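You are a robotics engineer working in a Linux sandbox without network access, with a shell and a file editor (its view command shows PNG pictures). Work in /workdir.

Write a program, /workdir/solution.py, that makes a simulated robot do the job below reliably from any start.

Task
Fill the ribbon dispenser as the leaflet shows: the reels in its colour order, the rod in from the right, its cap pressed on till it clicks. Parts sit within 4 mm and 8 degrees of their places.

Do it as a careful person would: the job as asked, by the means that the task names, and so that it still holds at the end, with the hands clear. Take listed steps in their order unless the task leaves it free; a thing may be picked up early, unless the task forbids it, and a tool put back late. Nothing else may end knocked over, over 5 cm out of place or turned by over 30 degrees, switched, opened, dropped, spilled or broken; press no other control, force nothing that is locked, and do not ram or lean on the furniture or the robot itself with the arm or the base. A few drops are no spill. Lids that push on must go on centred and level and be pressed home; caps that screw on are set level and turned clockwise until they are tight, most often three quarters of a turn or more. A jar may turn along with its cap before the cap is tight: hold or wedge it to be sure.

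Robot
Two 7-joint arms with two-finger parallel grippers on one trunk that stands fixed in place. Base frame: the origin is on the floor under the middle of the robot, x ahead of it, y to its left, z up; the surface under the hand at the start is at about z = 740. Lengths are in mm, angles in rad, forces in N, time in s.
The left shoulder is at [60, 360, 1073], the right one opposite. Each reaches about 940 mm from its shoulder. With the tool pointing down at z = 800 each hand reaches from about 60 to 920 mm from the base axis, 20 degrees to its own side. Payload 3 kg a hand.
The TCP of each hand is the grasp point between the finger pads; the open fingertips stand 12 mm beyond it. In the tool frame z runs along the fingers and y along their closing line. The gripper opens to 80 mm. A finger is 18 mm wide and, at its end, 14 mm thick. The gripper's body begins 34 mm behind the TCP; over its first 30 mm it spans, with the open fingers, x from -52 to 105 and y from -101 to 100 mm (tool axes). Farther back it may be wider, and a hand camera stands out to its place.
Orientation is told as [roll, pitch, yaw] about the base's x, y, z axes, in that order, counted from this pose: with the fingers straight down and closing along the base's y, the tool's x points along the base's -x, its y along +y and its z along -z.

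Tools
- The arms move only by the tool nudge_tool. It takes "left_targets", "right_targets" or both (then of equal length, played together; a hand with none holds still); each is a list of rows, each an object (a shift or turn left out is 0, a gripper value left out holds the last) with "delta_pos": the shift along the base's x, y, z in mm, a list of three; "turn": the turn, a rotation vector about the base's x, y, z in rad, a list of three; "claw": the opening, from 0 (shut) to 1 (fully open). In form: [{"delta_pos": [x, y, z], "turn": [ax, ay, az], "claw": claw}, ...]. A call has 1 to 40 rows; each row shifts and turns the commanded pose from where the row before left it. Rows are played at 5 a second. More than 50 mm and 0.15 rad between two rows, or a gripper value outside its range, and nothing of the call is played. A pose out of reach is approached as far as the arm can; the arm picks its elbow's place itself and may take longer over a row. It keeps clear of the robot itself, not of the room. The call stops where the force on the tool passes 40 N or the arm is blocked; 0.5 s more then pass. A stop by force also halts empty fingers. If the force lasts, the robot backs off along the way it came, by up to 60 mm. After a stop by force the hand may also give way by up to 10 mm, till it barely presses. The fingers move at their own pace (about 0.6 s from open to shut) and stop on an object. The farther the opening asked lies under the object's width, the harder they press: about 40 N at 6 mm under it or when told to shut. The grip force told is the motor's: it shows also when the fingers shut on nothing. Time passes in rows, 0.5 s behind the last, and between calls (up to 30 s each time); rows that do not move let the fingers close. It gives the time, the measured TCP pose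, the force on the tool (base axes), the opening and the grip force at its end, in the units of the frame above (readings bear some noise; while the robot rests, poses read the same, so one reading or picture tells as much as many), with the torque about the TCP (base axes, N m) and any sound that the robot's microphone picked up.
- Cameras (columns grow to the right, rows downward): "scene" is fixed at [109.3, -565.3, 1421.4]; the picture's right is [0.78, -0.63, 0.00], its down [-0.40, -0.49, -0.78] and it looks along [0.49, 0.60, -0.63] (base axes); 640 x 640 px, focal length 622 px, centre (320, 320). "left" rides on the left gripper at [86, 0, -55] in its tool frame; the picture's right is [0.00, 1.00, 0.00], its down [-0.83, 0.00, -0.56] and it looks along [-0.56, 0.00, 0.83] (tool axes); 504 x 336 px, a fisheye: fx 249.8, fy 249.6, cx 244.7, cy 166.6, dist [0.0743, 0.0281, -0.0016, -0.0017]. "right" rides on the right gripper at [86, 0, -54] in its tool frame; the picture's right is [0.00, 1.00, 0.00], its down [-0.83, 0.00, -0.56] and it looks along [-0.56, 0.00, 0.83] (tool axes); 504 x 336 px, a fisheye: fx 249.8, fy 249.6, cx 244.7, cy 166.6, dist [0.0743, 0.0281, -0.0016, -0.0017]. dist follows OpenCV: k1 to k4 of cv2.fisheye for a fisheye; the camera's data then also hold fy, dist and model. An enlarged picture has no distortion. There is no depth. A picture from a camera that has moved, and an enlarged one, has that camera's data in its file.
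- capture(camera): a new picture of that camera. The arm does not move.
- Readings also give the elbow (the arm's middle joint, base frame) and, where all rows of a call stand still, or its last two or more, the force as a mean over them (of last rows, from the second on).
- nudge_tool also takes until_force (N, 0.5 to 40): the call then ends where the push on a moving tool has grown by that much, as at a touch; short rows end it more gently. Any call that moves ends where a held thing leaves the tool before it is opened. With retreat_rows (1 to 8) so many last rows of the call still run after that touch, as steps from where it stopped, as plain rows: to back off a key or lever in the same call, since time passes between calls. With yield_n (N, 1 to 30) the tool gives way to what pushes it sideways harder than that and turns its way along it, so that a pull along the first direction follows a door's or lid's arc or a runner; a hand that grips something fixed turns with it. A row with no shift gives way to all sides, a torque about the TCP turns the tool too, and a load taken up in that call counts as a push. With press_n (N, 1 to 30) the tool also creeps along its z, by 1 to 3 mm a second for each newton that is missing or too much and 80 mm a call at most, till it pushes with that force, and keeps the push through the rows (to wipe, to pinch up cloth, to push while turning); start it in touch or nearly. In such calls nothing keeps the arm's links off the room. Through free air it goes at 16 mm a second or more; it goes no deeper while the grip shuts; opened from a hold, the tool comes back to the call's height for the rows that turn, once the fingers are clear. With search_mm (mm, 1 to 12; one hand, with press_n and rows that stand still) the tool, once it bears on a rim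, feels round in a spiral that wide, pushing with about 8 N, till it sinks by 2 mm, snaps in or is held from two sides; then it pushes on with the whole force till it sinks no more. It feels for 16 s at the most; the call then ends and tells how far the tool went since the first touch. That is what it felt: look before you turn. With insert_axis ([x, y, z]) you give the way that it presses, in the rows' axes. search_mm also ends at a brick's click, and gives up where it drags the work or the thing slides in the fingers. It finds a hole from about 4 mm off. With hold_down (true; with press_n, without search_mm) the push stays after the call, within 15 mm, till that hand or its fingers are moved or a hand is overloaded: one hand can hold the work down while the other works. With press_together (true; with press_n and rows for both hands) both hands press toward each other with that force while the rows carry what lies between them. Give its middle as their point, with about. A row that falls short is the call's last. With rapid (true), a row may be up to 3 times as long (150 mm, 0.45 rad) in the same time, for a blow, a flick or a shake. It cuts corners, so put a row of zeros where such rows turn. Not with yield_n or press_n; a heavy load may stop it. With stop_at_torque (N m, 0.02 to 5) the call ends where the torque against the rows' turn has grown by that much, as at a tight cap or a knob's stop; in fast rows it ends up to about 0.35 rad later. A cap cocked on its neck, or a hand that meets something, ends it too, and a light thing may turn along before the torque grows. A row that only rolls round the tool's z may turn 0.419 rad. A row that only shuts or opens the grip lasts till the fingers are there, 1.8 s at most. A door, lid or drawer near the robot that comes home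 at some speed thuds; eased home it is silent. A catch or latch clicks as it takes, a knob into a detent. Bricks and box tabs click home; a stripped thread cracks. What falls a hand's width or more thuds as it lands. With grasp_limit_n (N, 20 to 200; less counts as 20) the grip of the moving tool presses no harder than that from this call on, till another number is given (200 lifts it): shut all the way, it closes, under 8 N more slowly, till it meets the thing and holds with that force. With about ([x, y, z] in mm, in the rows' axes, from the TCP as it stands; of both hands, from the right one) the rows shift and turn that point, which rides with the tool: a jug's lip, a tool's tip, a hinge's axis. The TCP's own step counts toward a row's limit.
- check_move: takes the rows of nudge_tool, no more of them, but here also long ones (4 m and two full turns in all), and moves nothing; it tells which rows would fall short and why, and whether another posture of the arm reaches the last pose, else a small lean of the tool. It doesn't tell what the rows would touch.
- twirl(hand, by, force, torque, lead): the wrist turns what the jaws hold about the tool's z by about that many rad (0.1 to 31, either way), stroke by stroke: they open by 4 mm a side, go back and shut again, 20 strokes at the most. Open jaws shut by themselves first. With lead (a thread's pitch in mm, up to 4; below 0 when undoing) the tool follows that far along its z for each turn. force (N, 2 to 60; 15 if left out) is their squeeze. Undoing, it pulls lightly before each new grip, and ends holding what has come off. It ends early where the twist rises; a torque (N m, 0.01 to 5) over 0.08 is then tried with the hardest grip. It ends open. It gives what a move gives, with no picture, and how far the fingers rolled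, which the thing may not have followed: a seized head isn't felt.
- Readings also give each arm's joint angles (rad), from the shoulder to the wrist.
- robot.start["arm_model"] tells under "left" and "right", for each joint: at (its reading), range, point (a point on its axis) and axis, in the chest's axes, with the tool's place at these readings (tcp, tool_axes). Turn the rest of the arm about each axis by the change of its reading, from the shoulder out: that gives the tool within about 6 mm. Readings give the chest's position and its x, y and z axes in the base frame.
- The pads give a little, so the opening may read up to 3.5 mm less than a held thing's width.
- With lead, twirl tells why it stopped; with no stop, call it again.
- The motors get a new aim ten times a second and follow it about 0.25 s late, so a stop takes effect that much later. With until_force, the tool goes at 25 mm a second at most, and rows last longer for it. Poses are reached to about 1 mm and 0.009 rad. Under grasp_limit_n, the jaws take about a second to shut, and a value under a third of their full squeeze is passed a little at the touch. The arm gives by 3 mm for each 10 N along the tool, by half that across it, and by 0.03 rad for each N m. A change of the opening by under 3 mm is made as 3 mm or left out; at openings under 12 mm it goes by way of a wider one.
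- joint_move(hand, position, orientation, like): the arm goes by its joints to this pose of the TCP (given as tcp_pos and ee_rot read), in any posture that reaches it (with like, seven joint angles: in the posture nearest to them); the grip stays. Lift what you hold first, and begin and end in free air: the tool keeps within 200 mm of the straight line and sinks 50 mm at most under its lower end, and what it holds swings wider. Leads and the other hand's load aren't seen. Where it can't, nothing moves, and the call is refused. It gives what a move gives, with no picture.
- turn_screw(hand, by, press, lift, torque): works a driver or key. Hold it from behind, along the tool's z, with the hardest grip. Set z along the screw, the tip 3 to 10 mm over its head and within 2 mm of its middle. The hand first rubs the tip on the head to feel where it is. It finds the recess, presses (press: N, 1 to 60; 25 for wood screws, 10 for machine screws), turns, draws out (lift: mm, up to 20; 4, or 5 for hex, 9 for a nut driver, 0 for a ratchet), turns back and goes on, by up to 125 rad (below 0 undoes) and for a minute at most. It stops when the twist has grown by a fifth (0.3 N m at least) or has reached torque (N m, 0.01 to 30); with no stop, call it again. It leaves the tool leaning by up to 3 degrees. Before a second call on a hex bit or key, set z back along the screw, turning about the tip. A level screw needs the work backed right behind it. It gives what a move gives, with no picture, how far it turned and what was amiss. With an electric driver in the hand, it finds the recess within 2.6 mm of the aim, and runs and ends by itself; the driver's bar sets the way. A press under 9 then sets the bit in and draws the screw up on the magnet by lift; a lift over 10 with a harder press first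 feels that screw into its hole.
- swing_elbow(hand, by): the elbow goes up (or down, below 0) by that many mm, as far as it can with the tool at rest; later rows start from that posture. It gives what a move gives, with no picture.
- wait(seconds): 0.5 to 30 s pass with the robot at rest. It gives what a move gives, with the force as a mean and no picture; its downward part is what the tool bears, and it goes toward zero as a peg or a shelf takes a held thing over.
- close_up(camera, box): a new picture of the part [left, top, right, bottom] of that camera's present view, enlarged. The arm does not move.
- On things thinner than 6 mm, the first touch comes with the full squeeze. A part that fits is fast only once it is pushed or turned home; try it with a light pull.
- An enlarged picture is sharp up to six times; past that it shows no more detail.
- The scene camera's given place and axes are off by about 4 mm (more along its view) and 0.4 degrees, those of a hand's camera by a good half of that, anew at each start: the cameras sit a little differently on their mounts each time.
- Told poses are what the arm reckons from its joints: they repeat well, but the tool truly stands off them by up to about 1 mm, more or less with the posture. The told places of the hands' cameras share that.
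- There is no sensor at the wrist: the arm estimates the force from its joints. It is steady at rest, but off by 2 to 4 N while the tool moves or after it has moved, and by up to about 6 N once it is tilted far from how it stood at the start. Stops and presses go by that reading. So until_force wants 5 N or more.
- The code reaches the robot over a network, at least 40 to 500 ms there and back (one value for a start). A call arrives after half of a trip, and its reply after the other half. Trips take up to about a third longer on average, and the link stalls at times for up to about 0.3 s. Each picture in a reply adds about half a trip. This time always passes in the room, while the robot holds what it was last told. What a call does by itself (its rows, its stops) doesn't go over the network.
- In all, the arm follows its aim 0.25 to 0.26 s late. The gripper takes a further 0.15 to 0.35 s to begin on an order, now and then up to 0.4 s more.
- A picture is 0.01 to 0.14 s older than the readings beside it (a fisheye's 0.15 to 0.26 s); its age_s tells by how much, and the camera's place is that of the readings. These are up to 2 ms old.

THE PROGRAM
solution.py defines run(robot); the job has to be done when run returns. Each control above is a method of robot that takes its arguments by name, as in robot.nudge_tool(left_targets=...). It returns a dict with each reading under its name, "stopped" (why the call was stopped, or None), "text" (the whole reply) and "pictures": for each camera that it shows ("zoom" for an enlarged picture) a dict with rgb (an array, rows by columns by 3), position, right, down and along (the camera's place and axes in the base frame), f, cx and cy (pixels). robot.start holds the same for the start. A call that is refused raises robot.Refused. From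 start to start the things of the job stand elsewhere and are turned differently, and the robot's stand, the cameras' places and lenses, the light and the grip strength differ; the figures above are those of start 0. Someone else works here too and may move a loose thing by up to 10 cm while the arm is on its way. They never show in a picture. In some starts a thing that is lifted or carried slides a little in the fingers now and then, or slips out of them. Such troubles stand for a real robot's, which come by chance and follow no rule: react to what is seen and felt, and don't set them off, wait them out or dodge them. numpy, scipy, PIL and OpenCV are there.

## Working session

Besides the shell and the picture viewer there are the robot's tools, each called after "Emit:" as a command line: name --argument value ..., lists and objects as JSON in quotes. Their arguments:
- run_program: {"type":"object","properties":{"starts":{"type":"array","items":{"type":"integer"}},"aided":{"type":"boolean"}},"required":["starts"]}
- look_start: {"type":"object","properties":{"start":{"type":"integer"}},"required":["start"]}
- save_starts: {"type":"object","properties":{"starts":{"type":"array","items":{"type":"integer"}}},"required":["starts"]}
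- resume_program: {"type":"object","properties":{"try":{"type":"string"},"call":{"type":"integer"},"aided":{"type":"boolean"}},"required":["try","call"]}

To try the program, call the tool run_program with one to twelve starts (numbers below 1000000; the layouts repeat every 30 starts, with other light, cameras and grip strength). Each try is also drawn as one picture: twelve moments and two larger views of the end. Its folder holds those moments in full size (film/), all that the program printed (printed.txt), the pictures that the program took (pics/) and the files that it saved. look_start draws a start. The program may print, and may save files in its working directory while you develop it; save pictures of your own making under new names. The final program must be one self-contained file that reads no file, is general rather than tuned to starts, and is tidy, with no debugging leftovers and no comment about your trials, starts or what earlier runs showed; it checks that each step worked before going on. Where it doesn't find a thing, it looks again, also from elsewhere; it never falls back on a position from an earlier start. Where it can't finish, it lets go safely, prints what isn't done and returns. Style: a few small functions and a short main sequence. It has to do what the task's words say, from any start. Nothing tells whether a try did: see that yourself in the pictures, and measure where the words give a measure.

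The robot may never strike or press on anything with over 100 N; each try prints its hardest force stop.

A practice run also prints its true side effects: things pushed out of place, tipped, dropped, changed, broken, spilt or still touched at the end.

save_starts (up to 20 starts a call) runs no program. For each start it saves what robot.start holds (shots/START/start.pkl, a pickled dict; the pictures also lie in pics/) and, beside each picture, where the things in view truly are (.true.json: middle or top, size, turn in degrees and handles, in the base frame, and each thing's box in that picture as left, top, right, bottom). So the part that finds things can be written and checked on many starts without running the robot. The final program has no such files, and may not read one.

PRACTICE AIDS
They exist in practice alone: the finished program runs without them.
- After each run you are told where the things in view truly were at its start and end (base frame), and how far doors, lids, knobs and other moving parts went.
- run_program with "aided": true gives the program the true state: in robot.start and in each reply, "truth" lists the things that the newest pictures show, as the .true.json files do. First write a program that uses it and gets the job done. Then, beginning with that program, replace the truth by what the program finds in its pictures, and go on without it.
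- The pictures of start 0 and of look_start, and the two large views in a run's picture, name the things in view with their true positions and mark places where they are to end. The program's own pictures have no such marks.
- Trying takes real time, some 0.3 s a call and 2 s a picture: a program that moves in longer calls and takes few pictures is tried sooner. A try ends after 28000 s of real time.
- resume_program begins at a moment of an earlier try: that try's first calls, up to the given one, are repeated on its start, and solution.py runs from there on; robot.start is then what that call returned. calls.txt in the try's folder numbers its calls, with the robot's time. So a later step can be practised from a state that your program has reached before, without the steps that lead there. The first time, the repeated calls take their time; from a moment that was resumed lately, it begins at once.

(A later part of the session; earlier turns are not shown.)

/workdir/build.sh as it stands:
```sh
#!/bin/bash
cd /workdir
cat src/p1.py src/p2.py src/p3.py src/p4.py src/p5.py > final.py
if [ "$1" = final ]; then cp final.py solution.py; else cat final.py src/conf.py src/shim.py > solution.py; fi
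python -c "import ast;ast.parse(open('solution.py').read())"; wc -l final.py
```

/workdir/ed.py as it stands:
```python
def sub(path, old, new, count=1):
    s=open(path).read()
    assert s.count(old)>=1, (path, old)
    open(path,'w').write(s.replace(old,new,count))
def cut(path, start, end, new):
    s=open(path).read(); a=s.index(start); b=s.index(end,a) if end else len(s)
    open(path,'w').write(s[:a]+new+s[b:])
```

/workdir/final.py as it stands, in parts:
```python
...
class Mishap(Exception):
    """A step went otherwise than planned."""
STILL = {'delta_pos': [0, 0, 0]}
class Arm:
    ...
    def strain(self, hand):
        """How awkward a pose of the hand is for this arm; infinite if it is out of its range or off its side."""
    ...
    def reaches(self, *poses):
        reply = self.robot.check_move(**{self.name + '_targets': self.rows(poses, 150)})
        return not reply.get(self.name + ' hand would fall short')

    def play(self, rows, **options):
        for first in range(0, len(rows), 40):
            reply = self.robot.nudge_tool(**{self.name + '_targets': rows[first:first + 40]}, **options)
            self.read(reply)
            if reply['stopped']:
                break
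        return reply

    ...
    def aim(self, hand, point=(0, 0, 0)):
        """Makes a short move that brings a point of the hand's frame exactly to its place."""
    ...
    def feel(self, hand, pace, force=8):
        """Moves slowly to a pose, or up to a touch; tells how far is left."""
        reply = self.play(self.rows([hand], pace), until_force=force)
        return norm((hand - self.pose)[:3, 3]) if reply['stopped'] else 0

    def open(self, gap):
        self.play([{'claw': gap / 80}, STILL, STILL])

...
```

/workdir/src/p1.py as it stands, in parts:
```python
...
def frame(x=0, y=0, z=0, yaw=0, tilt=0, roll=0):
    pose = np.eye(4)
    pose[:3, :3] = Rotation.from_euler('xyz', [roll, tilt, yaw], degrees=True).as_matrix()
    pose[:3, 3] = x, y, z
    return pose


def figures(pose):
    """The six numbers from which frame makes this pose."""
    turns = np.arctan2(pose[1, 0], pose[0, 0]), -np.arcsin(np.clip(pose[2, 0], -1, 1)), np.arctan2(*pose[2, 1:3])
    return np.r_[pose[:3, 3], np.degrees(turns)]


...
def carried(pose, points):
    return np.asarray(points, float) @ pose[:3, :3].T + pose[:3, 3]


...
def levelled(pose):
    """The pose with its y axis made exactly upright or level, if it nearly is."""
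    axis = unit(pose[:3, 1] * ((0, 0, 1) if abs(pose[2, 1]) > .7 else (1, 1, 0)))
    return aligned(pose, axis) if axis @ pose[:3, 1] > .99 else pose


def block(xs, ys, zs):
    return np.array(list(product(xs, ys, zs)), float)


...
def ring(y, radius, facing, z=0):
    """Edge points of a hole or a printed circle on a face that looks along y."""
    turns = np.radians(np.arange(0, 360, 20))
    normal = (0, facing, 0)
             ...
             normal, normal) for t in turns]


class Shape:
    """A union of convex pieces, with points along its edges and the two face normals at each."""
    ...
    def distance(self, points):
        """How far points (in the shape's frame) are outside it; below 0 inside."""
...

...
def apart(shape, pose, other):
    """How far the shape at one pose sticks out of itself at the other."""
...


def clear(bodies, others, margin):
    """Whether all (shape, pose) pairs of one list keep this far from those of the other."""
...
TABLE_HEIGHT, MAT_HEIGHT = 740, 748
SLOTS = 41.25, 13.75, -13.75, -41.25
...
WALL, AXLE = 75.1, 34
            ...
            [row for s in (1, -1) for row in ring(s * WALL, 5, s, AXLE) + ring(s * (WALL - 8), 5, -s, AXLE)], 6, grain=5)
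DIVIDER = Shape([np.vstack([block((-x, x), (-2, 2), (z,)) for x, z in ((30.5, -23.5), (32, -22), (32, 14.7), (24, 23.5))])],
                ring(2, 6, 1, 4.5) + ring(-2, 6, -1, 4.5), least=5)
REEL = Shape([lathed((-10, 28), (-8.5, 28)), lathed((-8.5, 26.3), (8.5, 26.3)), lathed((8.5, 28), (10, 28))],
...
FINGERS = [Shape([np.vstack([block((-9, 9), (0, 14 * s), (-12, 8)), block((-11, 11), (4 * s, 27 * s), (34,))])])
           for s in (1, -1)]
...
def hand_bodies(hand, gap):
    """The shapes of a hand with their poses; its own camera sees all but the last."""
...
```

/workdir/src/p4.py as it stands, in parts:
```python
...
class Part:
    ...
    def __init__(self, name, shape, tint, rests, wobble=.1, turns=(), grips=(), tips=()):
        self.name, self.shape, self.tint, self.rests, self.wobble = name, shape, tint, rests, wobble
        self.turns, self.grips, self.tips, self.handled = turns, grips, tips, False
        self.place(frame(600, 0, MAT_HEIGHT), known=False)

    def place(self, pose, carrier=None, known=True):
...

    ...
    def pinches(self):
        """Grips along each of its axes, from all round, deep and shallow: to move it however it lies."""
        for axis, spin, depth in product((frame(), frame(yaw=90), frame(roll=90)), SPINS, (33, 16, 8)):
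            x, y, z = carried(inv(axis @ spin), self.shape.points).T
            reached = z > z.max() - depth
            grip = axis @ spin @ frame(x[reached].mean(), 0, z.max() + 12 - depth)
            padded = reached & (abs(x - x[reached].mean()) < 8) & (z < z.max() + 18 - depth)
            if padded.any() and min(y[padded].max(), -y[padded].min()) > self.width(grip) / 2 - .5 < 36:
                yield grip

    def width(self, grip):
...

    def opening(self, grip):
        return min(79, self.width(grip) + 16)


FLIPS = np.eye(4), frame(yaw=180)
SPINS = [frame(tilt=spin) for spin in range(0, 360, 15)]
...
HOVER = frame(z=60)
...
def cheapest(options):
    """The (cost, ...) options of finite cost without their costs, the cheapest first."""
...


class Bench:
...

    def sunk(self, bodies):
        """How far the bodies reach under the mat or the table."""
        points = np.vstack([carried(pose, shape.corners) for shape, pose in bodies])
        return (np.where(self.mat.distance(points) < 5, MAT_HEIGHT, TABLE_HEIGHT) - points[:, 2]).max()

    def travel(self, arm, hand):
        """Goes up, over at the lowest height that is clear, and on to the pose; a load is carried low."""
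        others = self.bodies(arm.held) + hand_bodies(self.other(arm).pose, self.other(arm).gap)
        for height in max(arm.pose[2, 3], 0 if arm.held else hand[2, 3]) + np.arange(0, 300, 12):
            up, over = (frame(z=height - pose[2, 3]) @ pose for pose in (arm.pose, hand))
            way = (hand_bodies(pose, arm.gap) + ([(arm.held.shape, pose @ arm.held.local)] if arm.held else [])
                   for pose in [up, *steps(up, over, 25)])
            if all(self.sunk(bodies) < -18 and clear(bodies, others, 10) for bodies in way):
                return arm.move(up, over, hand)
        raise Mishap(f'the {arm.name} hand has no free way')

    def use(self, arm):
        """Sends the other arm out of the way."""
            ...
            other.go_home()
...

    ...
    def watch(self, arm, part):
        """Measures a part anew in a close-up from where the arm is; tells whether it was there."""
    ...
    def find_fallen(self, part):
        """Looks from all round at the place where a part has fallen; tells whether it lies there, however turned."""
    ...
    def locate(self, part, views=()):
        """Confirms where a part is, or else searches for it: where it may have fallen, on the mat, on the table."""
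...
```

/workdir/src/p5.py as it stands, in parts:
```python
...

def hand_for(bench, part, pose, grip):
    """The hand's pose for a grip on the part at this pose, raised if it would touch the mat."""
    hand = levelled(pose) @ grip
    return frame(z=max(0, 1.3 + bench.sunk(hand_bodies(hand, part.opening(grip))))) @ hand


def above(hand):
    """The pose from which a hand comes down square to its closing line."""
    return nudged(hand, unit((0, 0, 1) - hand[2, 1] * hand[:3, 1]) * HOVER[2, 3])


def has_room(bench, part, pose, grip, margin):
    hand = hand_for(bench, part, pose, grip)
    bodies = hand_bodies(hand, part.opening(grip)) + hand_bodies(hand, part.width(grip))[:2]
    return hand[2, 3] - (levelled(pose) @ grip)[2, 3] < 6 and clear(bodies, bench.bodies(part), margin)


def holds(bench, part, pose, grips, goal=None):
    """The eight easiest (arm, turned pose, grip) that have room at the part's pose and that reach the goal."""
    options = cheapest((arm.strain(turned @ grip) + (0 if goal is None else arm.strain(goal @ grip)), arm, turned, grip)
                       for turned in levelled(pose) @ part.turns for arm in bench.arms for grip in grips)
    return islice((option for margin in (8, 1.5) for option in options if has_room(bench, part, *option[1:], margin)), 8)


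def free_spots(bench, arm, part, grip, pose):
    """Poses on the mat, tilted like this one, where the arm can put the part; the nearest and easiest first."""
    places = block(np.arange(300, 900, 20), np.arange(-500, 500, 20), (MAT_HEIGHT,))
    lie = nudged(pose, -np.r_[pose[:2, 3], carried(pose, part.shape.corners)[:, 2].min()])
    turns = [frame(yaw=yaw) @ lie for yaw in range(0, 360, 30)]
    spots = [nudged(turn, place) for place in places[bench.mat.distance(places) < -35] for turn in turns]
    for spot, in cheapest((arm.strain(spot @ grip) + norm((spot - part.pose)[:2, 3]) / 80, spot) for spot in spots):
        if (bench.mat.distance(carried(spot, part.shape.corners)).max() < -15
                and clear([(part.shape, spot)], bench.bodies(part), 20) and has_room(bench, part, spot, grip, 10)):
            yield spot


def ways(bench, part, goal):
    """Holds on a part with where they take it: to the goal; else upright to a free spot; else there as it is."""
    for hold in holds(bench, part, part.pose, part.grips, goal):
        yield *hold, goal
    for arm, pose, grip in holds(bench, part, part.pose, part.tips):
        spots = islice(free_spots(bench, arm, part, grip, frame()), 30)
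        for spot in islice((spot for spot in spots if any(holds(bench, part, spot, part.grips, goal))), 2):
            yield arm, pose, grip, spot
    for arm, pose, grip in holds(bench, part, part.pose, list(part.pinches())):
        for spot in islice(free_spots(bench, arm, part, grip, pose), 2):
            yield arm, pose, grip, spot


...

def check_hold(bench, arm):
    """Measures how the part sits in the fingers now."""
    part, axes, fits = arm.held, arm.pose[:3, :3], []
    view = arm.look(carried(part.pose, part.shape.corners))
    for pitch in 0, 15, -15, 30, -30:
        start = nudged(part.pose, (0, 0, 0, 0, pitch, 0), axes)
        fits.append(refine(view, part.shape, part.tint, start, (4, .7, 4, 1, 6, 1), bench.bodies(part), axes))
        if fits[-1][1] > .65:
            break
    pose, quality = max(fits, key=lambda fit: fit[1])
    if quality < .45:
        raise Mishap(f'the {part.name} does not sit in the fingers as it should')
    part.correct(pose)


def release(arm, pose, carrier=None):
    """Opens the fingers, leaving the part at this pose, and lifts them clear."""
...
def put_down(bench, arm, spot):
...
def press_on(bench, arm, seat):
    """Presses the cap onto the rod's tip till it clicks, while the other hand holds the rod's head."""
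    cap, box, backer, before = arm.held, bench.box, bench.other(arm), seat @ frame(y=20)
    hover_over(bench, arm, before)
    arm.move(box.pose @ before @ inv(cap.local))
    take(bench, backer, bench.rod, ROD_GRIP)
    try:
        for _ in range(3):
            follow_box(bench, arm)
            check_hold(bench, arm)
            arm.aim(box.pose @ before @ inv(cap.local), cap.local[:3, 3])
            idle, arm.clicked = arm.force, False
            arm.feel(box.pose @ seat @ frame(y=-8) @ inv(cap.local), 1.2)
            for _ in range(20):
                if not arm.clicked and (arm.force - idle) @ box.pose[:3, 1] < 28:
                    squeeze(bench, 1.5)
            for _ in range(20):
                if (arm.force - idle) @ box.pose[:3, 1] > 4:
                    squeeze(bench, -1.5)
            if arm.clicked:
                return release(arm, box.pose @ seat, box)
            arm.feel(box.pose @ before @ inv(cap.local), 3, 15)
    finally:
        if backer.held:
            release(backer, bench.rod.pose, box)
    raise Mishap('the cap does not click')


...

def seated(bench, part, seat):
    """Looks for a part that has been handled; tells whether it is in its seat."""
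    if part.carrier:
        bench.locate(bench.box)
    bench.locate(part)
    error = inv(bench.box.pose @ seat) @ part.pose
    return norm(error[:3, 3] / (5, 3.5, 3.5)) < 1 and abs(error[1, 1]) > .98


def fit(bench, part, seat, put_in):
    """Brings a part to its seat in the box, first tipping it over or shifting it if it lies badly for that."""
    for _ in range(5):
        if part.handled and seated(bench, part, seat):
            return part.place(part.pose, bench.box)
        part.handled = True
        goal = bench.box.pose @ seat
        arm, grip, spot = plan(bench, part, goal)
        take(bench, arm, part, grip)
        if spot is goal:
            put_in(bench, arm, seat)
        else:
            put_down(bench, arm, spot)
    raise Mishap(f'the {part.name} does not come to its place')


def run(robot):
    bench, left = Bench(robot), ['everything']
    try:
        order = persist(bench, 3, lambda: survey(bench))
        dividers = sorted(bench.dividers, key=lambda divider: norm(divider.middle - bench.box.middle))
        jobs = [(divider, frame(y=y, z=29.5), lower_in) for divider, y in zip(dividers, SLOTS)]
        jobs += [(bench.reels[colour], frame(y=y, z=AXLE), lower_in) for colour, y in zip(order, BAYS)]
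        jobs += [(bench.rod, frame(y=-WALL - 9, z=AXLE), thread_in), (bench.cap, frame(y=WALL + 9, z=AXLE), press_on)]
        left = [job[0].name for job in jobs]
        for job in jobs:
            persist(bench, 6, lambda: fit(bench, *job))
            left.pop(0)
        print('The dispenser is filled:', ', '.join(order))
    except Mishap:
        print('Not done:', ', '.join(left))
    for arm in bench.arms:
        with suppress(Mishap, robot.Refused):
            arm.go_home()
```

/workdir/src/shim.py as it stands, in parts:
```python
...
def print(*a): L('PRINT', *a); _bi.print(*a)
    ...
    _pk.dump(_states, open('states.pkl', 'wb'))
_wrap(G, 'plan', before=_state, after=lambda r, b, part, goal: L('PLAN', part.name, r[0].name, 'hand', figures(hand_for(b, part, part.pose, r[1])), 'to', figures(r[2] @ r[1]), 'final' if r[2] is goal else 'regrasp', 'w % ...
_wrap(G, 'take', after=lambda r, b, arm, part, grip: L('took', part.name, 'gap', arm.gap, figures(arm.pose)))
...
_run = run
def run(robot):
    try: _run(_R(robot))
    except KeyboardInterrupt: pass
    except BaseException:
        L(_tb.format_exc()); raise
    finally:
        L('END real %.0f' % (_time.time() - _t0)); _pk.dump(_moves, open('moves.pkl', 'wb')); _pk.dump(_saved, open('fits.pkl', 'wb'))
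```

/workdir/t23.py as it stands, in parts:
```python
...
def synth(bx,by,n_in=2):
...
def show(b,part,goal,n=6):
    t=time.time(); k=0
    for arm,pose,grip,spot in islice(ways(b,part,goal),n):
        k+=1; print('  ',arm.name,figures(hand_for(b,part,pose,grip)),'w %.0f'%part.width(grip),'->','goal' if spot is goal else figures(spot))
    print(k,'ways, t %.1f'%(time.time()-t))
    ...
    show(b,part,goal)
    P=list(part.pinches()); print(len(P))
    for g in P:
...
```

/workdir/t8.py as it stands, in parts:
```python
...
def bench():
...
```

```bash
cd /workdir && for x in 015_start1:115 015_start9:113 016_start7:135 019_start17:165 019_start14:183 018_start18:186 018_start14:256; do r=${x%:*}; n=${x#*:}; echo == $x; grep -B6 -A5 "^\[$n .*feel left" runs/$r/log.txt | grep -v "grip\|nudge" | cut -c1-170; done
```

```text
== 015_start1:115
[110 t241 cpu36] took divider gap 3.5 [484.4 355.8 793.   -0.2  -0.5   0. ]
[112 t244 cpu37] watch left ok pic 112 dispenser white q 0.87 at [610.5  76.2 748.4   0.2  -0.    0. ] moved 1.6 err [0.5 1.2 0.4] (y-90.0 t0)
[113 t244 cpu37] hold pic 113 divider wood q 0.85 at [609.5 116.3 833.1   0.1   3.3   0.1] moved 6.1 err [-0.5  1.3  2.1] (y-90.0 t1)
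[114 t247 cpu37]   aim [ 0.1 -0.5  0.1] [-0.1  0.  -0.1]
[115 t251 cpu37]   feel left 33.9 [ 0.5  0.2 33.9] F [0.2 0.8 0.4]
[117 t253 cpu37] watch left ok pic 117 dispenser white q 0.86 at [612.2  76.6 748.5  -0.8  -0.    0. ] moved 3.1 err [0.2 0.6 0.5] (y-91.0 t0)
[118 t253 cpu37] hold pic 118 divider wood q 0.96 at [610.5 117.4 836.8   0.1  -2.3   0. ] moved 1.6 err [-0.5  1.4  0.8] (y-90.0 t2)
[122 t260 cpu37]   aim [-0.1 -0.5  0.7] [ 0.3 -0.1  0.1]
[123 t266 cpu37]   feel left 0.0 [ 0.  -0.2  0.1] F [-0.4  0.7  1.4]
== 015_start9:113
[108 t217 cpu34] took divider gap 3.7 [484.8 205.3 792.6   0.    0.   -0.4]
[110 t220 cpu34] watch left ok pic 110 dispenser white q 0.90 at [610.3 -75.2 748.6  -0.   -0.   -0. ] moved 1.0 err [ 0.3 -0.2  0.6] (y-90.0 t0)
[111 t220 cpu34] hold pic 111 divider wood q 0.97 at [609.3 -33.5 837.4   0.    0.1  -0.1] moved 0.8 err [-0.7 -0.5  1.4] (y-90.0 t0)
[112 t222 cpu34]   aim [-0.1  0.1  0. ] [ 0.   0.1 -0.1]
[113 t226 cpu34]   feel left 26.2 [ 0.2 -0.6 26.2] F [1.2 0.7 1.7]
[115 t228 cpu34] watch left ok pic 115 dispenser white q 0.90 at [610.2 -75.3 748.4  -0.   -0.   -0. ] moved 0.2 err [ 0.2 -0.3  0.4] (y-90.0 t0)
[116 t228 cpu34] hold pic 116 divider wood q 0.97 at [610.  -34.  838.1  -0.    0.1  -0.2] moved 0.2 err [ 0.  -0.   1.1] (y-90.0 t0)
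[117 t230 cpu34]   aim [-0.3  0.   0.1] [ 0.  -0.   0.3]
[118 t235 cpu34]   feel left 0.0 [0.6 0.1 0.5] F [ 0.1 -1.   0.2]
== 016_start7:135
[128 t249 cpu21] took divider gap 3.7 [534.9  70.2 791.3   0.2 -15.    0.1]
[130 t252 cpu21] watch left ok pic 130 dispenser white q 0.88 at [ 660.8 -126.5  748.2   -0.3   -0.    -0. ] moved 0.4 err [ 0.8 -0.5  0.2] (y-90.0 t0)
[131 t252 cpu21] hold pic 131 divider wood q 0.85 at [ 660.6 -114.3  838.1    0.1    0.6    0.3] moved 1.1 err [-0.4 -0.3  1.1] (y-90.0 t0)
[134 t257 cpu21]   aim [-0.  -0.1  0.1] [0.3 0.1 0.3]
[135 t261 cpu21]   feel left 19.0 [ 0.2 -0.2 19. ] F [0.4 0.5 0.3]
[137 t263 cpu21] watch left ok pic 137 dispenser white q 0.86 at [ 663.1 -126.6  748.2   -0.6   -0.    -0. ] moved 2.6 err [ 1.  -0.6  0.2] (y-91.0 t0)
[138 t263 cpu21] hold pic 138 divider wood q 0.92 at [ 660.9 -113.1  837.8   -0.7   -0.7   -0.2] moved 0.8 err [ 0.9 -1.1  0.8] (y-91.0 t1)
[139 t266 cpu21]   aim [-0.3  0.1  0.1] [-0.2 -0.3 -0. ]
[140 t270 cpu21]   feel left 0.0 [-0.3  0.2 -0.3] F [-0.6  0.7 -0.1]
== 019_start17:165
[158 t283 cpu40] took divider gap 3.6 [484.8 171.7 792.1   0.5  -0.2  -0.5]
[161 t289 cpu41] watch left ok pic 161 dispenser white q 0.91 at [610.9 -23.7 748.6   0.1  -0.    0. ] moved 0.1 err [0.9 1.3 0.6] (y-90.0 t0)
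[162 t289 cpu41] hold pic 162 divider wood q 0.85 at [609.9  -8.5 838.6   0.4   3.4  -0.2] moved 2.4 err [-0.1  0.5  2.6] (y-90.0 t0)
[164 t293 cpu41]   aim [-0.1  0.2 -0.4] [ 0.   0.3 -0.1]
[165 t296 cpu41]   feel left 23.2 [-0.2 -0.3 23.2] F [0.9 1.5 0.9]
[167 t298 cpu41] watch left ok pic 167 dispenser white q 0.90 at [611.1 -23.9 748.5   0.1  -0.    0. ] moved 0.2 err [1.1 1.1 0.5] (y-90.0 t0)
[168 t298 cpu41] hold pic 168 divider wood q 0.95 at [611.1  -9.7 837.6   0.1  -5.9   0.4] moved 3.1 err [0.1 0.3 2.6] (y-90.0 t5)
[172 t305 cpu41]   aim [ 0.3 -0.3 -0.1] [-0.2  0.  -0.2]
[173 t310 cpu41]   feel left 0.0 [ 0.2 -0.1 -0.3] F [ 0.3 -0.5  1.3]
== 019_start14:183
[177 t297 cpu30] took divider gap 3.4 [384.8 270.3 792.6  -0.3  14.5  -0.4]
[180 t302 cpu31] watch left ok pic 180 dispenser white q 0.91 at [512.9  73.9 748.4  -1.3   0.   -0. ] moved 0.7 err [-0.1 -1.1  0.4] (y-91.0 t0)
[181 t302 cpu31] hold pic 181 divider wood q 0.94 at [513.4  87.4 839.5  -1.5  -0.2  -0.1] moved 1.4 err [-0.6 -0.6  2.5] (y-91.0 t0)
[182 t304 cpu31]   aim [ 0.2 -0.3  0.3] [-0.2 -0.2 -0. ]
[183 t307 cpu31]   feel left 22.1 [ 0.2 -0.4 22.1] F [ 0.4  0.7 -1. ]
[185 t310 cpu31] watch left ok pic 185 dispenser white q 0.91 at [514.1  73.3 748.3  -1.7   0.   -0. ] moved 1.7 err [ 0.1 -0.7  0.3] (y-92.0 t0)
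[186 t310 cpu31] hold pic 186 divider wood q 0.91 at [512.7  87.9 837.6  -0.9   0.4  -0.2] moved 0.9 err [-0.3 -1.1  1.6] (y-91.0 t1)
[190 t315 cpu31]   aim [0.3 0.3 1. ] [-0.1  0.1  0.1]
[191 t320 cpu31]   feel left 0.0 [-0.1 -0.5 -0.3] F [-0.4  1.1 -0.4]
== 018_start18:186
[177 t303 cpu44] took divider gap 6.9 [398.  130.5 805.2  -0.2  15.8   0.1]
[180 t308 cpu44] watch left ok pic 180 dispenser white q 0.88 at [510.5 -26.1 748.5   0.   -0.   -0. ] moved 0.1 err [ 0.5 -1.1  0.5] (y-90.0 t0)
[181 t308 cpu44] hold pic 181 divider wood q 0.92 at [510.6  16.4 837.6   0.1  -0.7   2.5] moved 2.4 err [ 0.6 -0.6  1.6] (y-90.0 t3)
[185 t314 cpu44]   aim [0.5 0.5 0.7] [-0.  -0.1 -0. ]
[186 t317 cpu44]   feel left 19.3 [ 1.  -0.3 19.3] F [0.5 0.7 0.4]
[188 t319 cpu44] watch left ok pic 188 dispenser white q 0.88 at [510.8 -26.2 748.7  -0.3  -0.   -0. ] moved 0.6 err [ 0.8 -1.2  0.7] (y-90.0 t0)
[189 t319 cpu44] hold pic 189 divider wood q 0.90 at [509.5  14.7 838.8  -0.5   2.1   0.1] moved 1.3 err [ 0.5 -1.3  1.8] (y-91.0 t2)
[193 t325 cpu44]   aim [ 0.4 -0.3  0. ] [0.2 0.  0.2]
== 018_start14:256
[247 t429 cpu47] took divider gap 3.6 [460.3 219.3 792.4  60.3   0.2   0.1]
[250 t436 cpu47] watch left ok pic 250 dispenser white q 0.91 at [510.7  68.9 748.3   0.2  -0.   -0. ] moved 5.6 err [-0.3 -1.1  0.3] (y-90.0 t0)
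[251 t436 cpu47] hold pic 251 divider wood q 0.94 at [510.4 114.8 837.6   0.3  -0.    0.1] moved 0.5 err [-0.6 -0.2  0.6] (y-90.0 t0)
[255 t442 cpu47]   aim [-0.1 -0.6  0.8] [-0.4 -0.  -0. ]
[256 t445 cpu47]   feel left 28.4 [ 0.7 -0.8 28.4] F [-0.5  0.   2. ]
[258 t447 cpu47] watch left ok pic 258 dispenser white q 0.91 at [511.1  69.  748.4   0.   -0.    0. ] moved 0.6 err [ 0.1 -1.   0.4] (y-90.0 t0)
[259 t447 cpu47] hold pic 259 divider wood q 0.95 at [510.5 110.4 838.3   0.4   0.    0.2] moved 0.3 err [-0.5 -0.6  1.3] (y-90.0 t0)
[263 t453 cpu47]   aim [-0.1  0.7 -0.5] [-0.2  0.  -0.3]
```

```bash
cd /workdir && cat > e4.py <<'EOF'
from ed import *
sub('src/p1.py', "DIVIDER = Shape([np.vstack([block((-x, x), (-2, 2), (z,)) for x, z in ((30.5, -23.5), (32, -22), (32, 14.7), (24, 23.5))])],\n                ring(",
 "DIVIDER = Shape([np.vstack([block((-x, x), (-2.04, 2.04), (z,))\n                            for x, z in ((30.5, -23.5), (32, -22), (32, 14.7), (24, 23.5))])],\n                ring(")
sub('src/p5.py', "frame(y=y, z=29.5), lower_in)", "frame(-.5, y, 29.5), lower_in)")
cut('src/p4.py', "    def sunk(", "    def travel(", '''    def sunk(self, bodies):
        """How far the bodies reach under the box's floor, the mat or the table."""
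        points = np.vstack([carried(pose, shape.corners) for shape, pose in bodies])
        in_box = (abs(carried(inv(self.box.pose), points)[:, :2]) < (37, WALL)).all(1)
        return (np.where(self.mat.distance(points) < 5, MAT_HEIGHT, TABLE_HEIGHT) + 6 * in_box - points[:, 2]).max()

''')
sub('src/p4.py', """        for axis, spin, depth in product((frame(), frame(yaw=90), frame(roll=90)), SPINS, (33, 16, 8)):
            x, y, z = carried(inv(axis @ spin), self.shape.points).T
            reached = z > z.max() - depth
            grip = axis @ spin @ frame(x[reached].mean(), 0, z.max() + 12 - depth)
""", """        for axis, spin, flip, depth in product((frame(), frame(yaw=90), frame(roll=90)), SPINS, FLIPS, (33, 16, 8)):
            x, y, z = carried(inv(axis @ spin), self.shape.points).T
            reached = z > z.max() - depth
            grip = axis @ spin @ frame(x[reached].mean(), 0, z.max() + 12 - depth) @ flip
""")
sub('src/p4.py', """
    def opening(self, grip):
        return min(79, self.width(grip) + 16)
""", "")
cut('src/p5.py', "def hand_for(", "def above(", '''def hand_for(bench, part, pose, grip):
    """The hand's pose for a grip on the part at this pose, raised if it would touch the ground, and its opening."""
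    hand, gaps = levelled(pose) @ grip, np.minimum(79, part.width(grip) + np.array((16, 11, 6)))
    hand = frame(z=max(0, 1.3 + bench.sunk(hand_bodies(hand, gaps[0])))) @ hand
    return hand, next((gap for gap in gaps if clear(hand_bodies(hand, gap)[:2], bench.bodies(part), 1)), gaps[-1])


''')
cut('src/p5.py', "def has_room(", "def free_spots(", '''def has_room(bench, part, pose, grip, margin):
    hand, gap = hand_for(bench, part, pose, grip)
    bodies = hand_bodies(hand, gap) + hand_bodies(hand, part.width(grip))[:2]
    return hand[2, 3] - (levelled(pose) @ grip)[2, 3] < 6.5 and clear(bodies, bench.bodies(part), margin)


def holds(bench, part, pose, grips, margins, goal=None):
    """The eight easiest (arm, turned pose, grip) that have room at the part's pose and that reach the goal."""
    options = cheapest((arm.strain(turned @ grip) + (0 if goal is None else arm.strain(goal @ grip)), arm, turned, grip)
                       for turned in levelled(pose) @ part.turns for arm in bench.arms for grip in grips)
    return islice((option for margin in margins for option in options if has_room(bench, part, *option[1:], margin)), 8)


''')
cut('src/p5.py', "def ways(", "def check_hold(", '''def ways(bench, part, goal, margins):
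    """Holds on a part with where they take it: to the goal; else upright to a free spot; else there as it is."""
    for hold in holds(bench, part, part.pose, part.grips, margins, goal):
        yield *hold, goal
    for arm, pose, grip in holds(bench, part, part.pose, part.tips, margins):
        spots = islice(free_spots(bench, arm, part, grip, frame()), 30)
        for spot in islice((spot for spot in spots if any(holds(bench, part, spot, part.grips, margins, goal))), 2):
            yield arm, pose, grip, spot
    for arm, pose, grip in holds(bench, part, part.pose, list(part.pinches()), margins):
        for spot in islice(free_spots(bench, arm, part, grip, pose), 2):
            yield arm, pose, grip, spot


def plan(bench, part, goal):
    """The arm, the grip and the end of the first way that is within reach; if need be, one that grazes things."""
    for arm, pose, grip, spot in chain(ways(bench, part, goal, (8, 1.5)), ways(bench, part, goal, (0, -1.5))):
        bench.use(arm)
        hand = hand_for(bench, part, pose, grip)[0]
        if arm.reaches(above(hand), hand, HOVER @ hand, HOVER @ spot @ grip, spot @ grip):
            part.place(pose)
            return arm, grip, spot
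    part.place(part.pose, known=False)
    raise Mishap(f'there is no way to take the {part.name}')


def take(bench, arm, part, grip):
    """Looks at the part once more from above it, then feels down to it and grips it."""
    planned, gap = hand_for(bench, part, part.pose, grip)
    bench.travel(arm, above(planned))
    arm.open(gap)
    there = bench.watch(arm, part)
    hand = hand_for(bench, part, part.pose, grip)[0]
    if not there or apart(FINGERS[0], hand, planned) > 10:
        raise Mishap(f'the {part.name} has moved')
    arm.aim(above(hand))
    if arm.feel(hand, 5) > 3:
        raise Mishap(f'the fingers met something on the way to the {part.name}')
    arm.aim(hand)
    arm.play([{'claw': 0}] + 3 * [STILL])
    if not max(1.5, part.width(grip) - 6) < arm.gap < part.width(grip) + 1.5:
        arm.open(gap)
        raise Mishap(f'the fingers missed the {part.name}')
    part.place(levelled(part.pose), arm)
    part.local[1, 3], arm.held, arm.held_gap = 0, part, arm.gap


''')
cut('src/p5.py', "def seated(", "def run(", '''def seated(bench, part, seat):
    """Looks for a part that has been handled, in doubt from all round; tells whether it is in its seat."""
    def misfit():
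        error = inv(bench.box.pose @ seat) @ part.pose
        return norm(np.r_[error[:3, 3] / (5, 3.5, 3.5), error[(0, 2), 1] / .2])

    if part.carrier:
        bench.locate(bench.box)
    bench.locate(part)
    if 1 < misfit() < 3:
        bench.find_fallen(part)
    return misfit() < 1


def fit(bench, part, seat, put_in):
    """Brings a part to its seat in the box, first tipping it over or shifting it if it lies badly for that."""
    for _ in range(5):
        if part.handled and (part.fast or seated(bench, part, seat)):
            return part.place(part.pose, bench.box)
        part.handled = True
        goal = bench.box.pose @ seat
        arm, grip, spot = plan(bench, part, goal)
        take(bench, arm, part, grip)
        if spot is goal:
            put_in(bench, arm, seat)
        else:
            put_down(bench, arm, spot)
    raise Mishap(f'the {part.name} does not come to its place')


''')
sub('src/p5.py', """            if arm.clicked:
                return release(""", """            if arm.clicked:
                cap.fast = True
                return release(""")
sub('src/p4.py', "self.turns, self.grips, self.tips, self.handled = turns, grips, tips, False", "self.turns, self.grips, self.tips, self.handled, self.fast = turns, grips, tips, False, False")
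sub('src/shim.py', "figures(hand_for(b, part, part.pose, r[1]))", "figures(hand_for(b, part, part.pose, r[1])[0])")
sub('t23.py', "islice(ways(b,part,goal),n)", "islice(chain(ways(b,part,goal,(8,1.5)),ways(b,part,goal,(0,-1.5))),n)")
sub('t23.py', "figures(hand_for(b,part,pose,grip)),", "figures(hand_for(b,part,pose,grip)[0]),'gap %.0f'%hand_for(b,part,pose,grip)[1],")
cut('t23.py', "    P=list(part.pinches())", None, """    for n_in,y,yaw in (0,4,87),(0,15,90),(0,25,90),(1,-14,90),(2,-25,90):
        b=synth(560,75,n_in); part=b.dividers[n_in]; part.place(b.box.pose@frame(0,y,8,yaw,0,90)); print(n_in,y)
        show(b,part,b.box.pose@frame(y=SLOTS[n_in],z=29.5),2)
""")
EOF
python e4.py; ./build.sh; python t23.py
```

```text
1207 final.py
   left [609.5  87.1 761.3  -0.3  -0.   -0. ] gap 63 w 47 -> [600.   80.  750.   -0.3  -0.   90. ]
   left [609.5  87.1 761.3  -0.3  -0.   -0. ] gap 63 w 47 -> [600.  100.  750.   -0.3  -0.   90. ]
   left [609.5  87.1 761.3  -0.3  -0.    0. ] gap 63 w 47 -> [600.   80.  750.  179.7   0.  -90. ]
   left [609.5  87.1 761.3  -0.3  -0.    0. ] gap 63 w 47 -> [600.  100.  750.  179.7   0.  -90. ]
   left [582.4  87.2 763.2  -0.3 -15.    0. ] gap 63 w 47 -> [600.   80.  750.  179.7   0.  -90. ]
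   left [582.4  87.2 763.2  -0.3 -15.    0. ] gap 63 w 47 -> [620.   80.  750.  179.7   0.  -90. ]
6 ways, t 0.5
0 4
   left [558.8  79.1 767.3  -3.   -0.   -0. ] gap 70 w 64 -> [460.  80. 750. -93.  -0. -90.]
   left [558.8  79.1 767.3  -3.   -0.   -0. ] gap 70 w 64 -> [460.  60. 750. -93.  -0. -90.]
2 ways, t 0.8
0 15
0 ways, t 0.7
0 25
0 ways, t 0.7
1 -14
0 ways, t 0.8
2 -25
0 ways, t 0.8
```

```bash
cd /workdir && ls && wc -l src/*.py && cat build.sh && cat src/conf.py
```

```text
build.sh
c1.py
d1.py
dev.py
e1.py
e2.py
e3.py
e4.py
ed.py
final.py
g1.py
g2.py
g3.py
lay.py
lay2.py
lib0.py
mats.pkl
mont.py
mounts.pkl
ov.py
pics
runs
shots
solution.py
src
start0
t1.py
t10.py
t11.py
t12.py
t13.py
t14.py
t15.py
t16.py
t17.py
t18.py
t19.py
t2.py
t20.py
t21.py
t22.py
t23.py
t24.py
t25.py
t3.py
t4.py
t5.py
t6.py
t7.py
t8.py
t9.py
v
vt.py
w1.py
w2.py
x1.npy
x2.py
    3 src/conf.py
  189 src/p1.py
  286 src/p2.py
  112 src/p3.py
  294 src/p4.py
  326 src/p5.py
  114 src/shim.py
 1324 total
#!/bin/bash
cd /workdir
cat src/p1.py src/p2.py src/p3.py src/p4.py src/p5.py > final.py
if [ "$1" = final ]; then cp final.py solution.py; else cat final.py src/conf.py src/shim.py > solution.py; fi
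python -c "import ast;ast.parse(open('solution.py').read())"; wc -l final.py


INJECT = {}; STOP = None; QUICK = True
```

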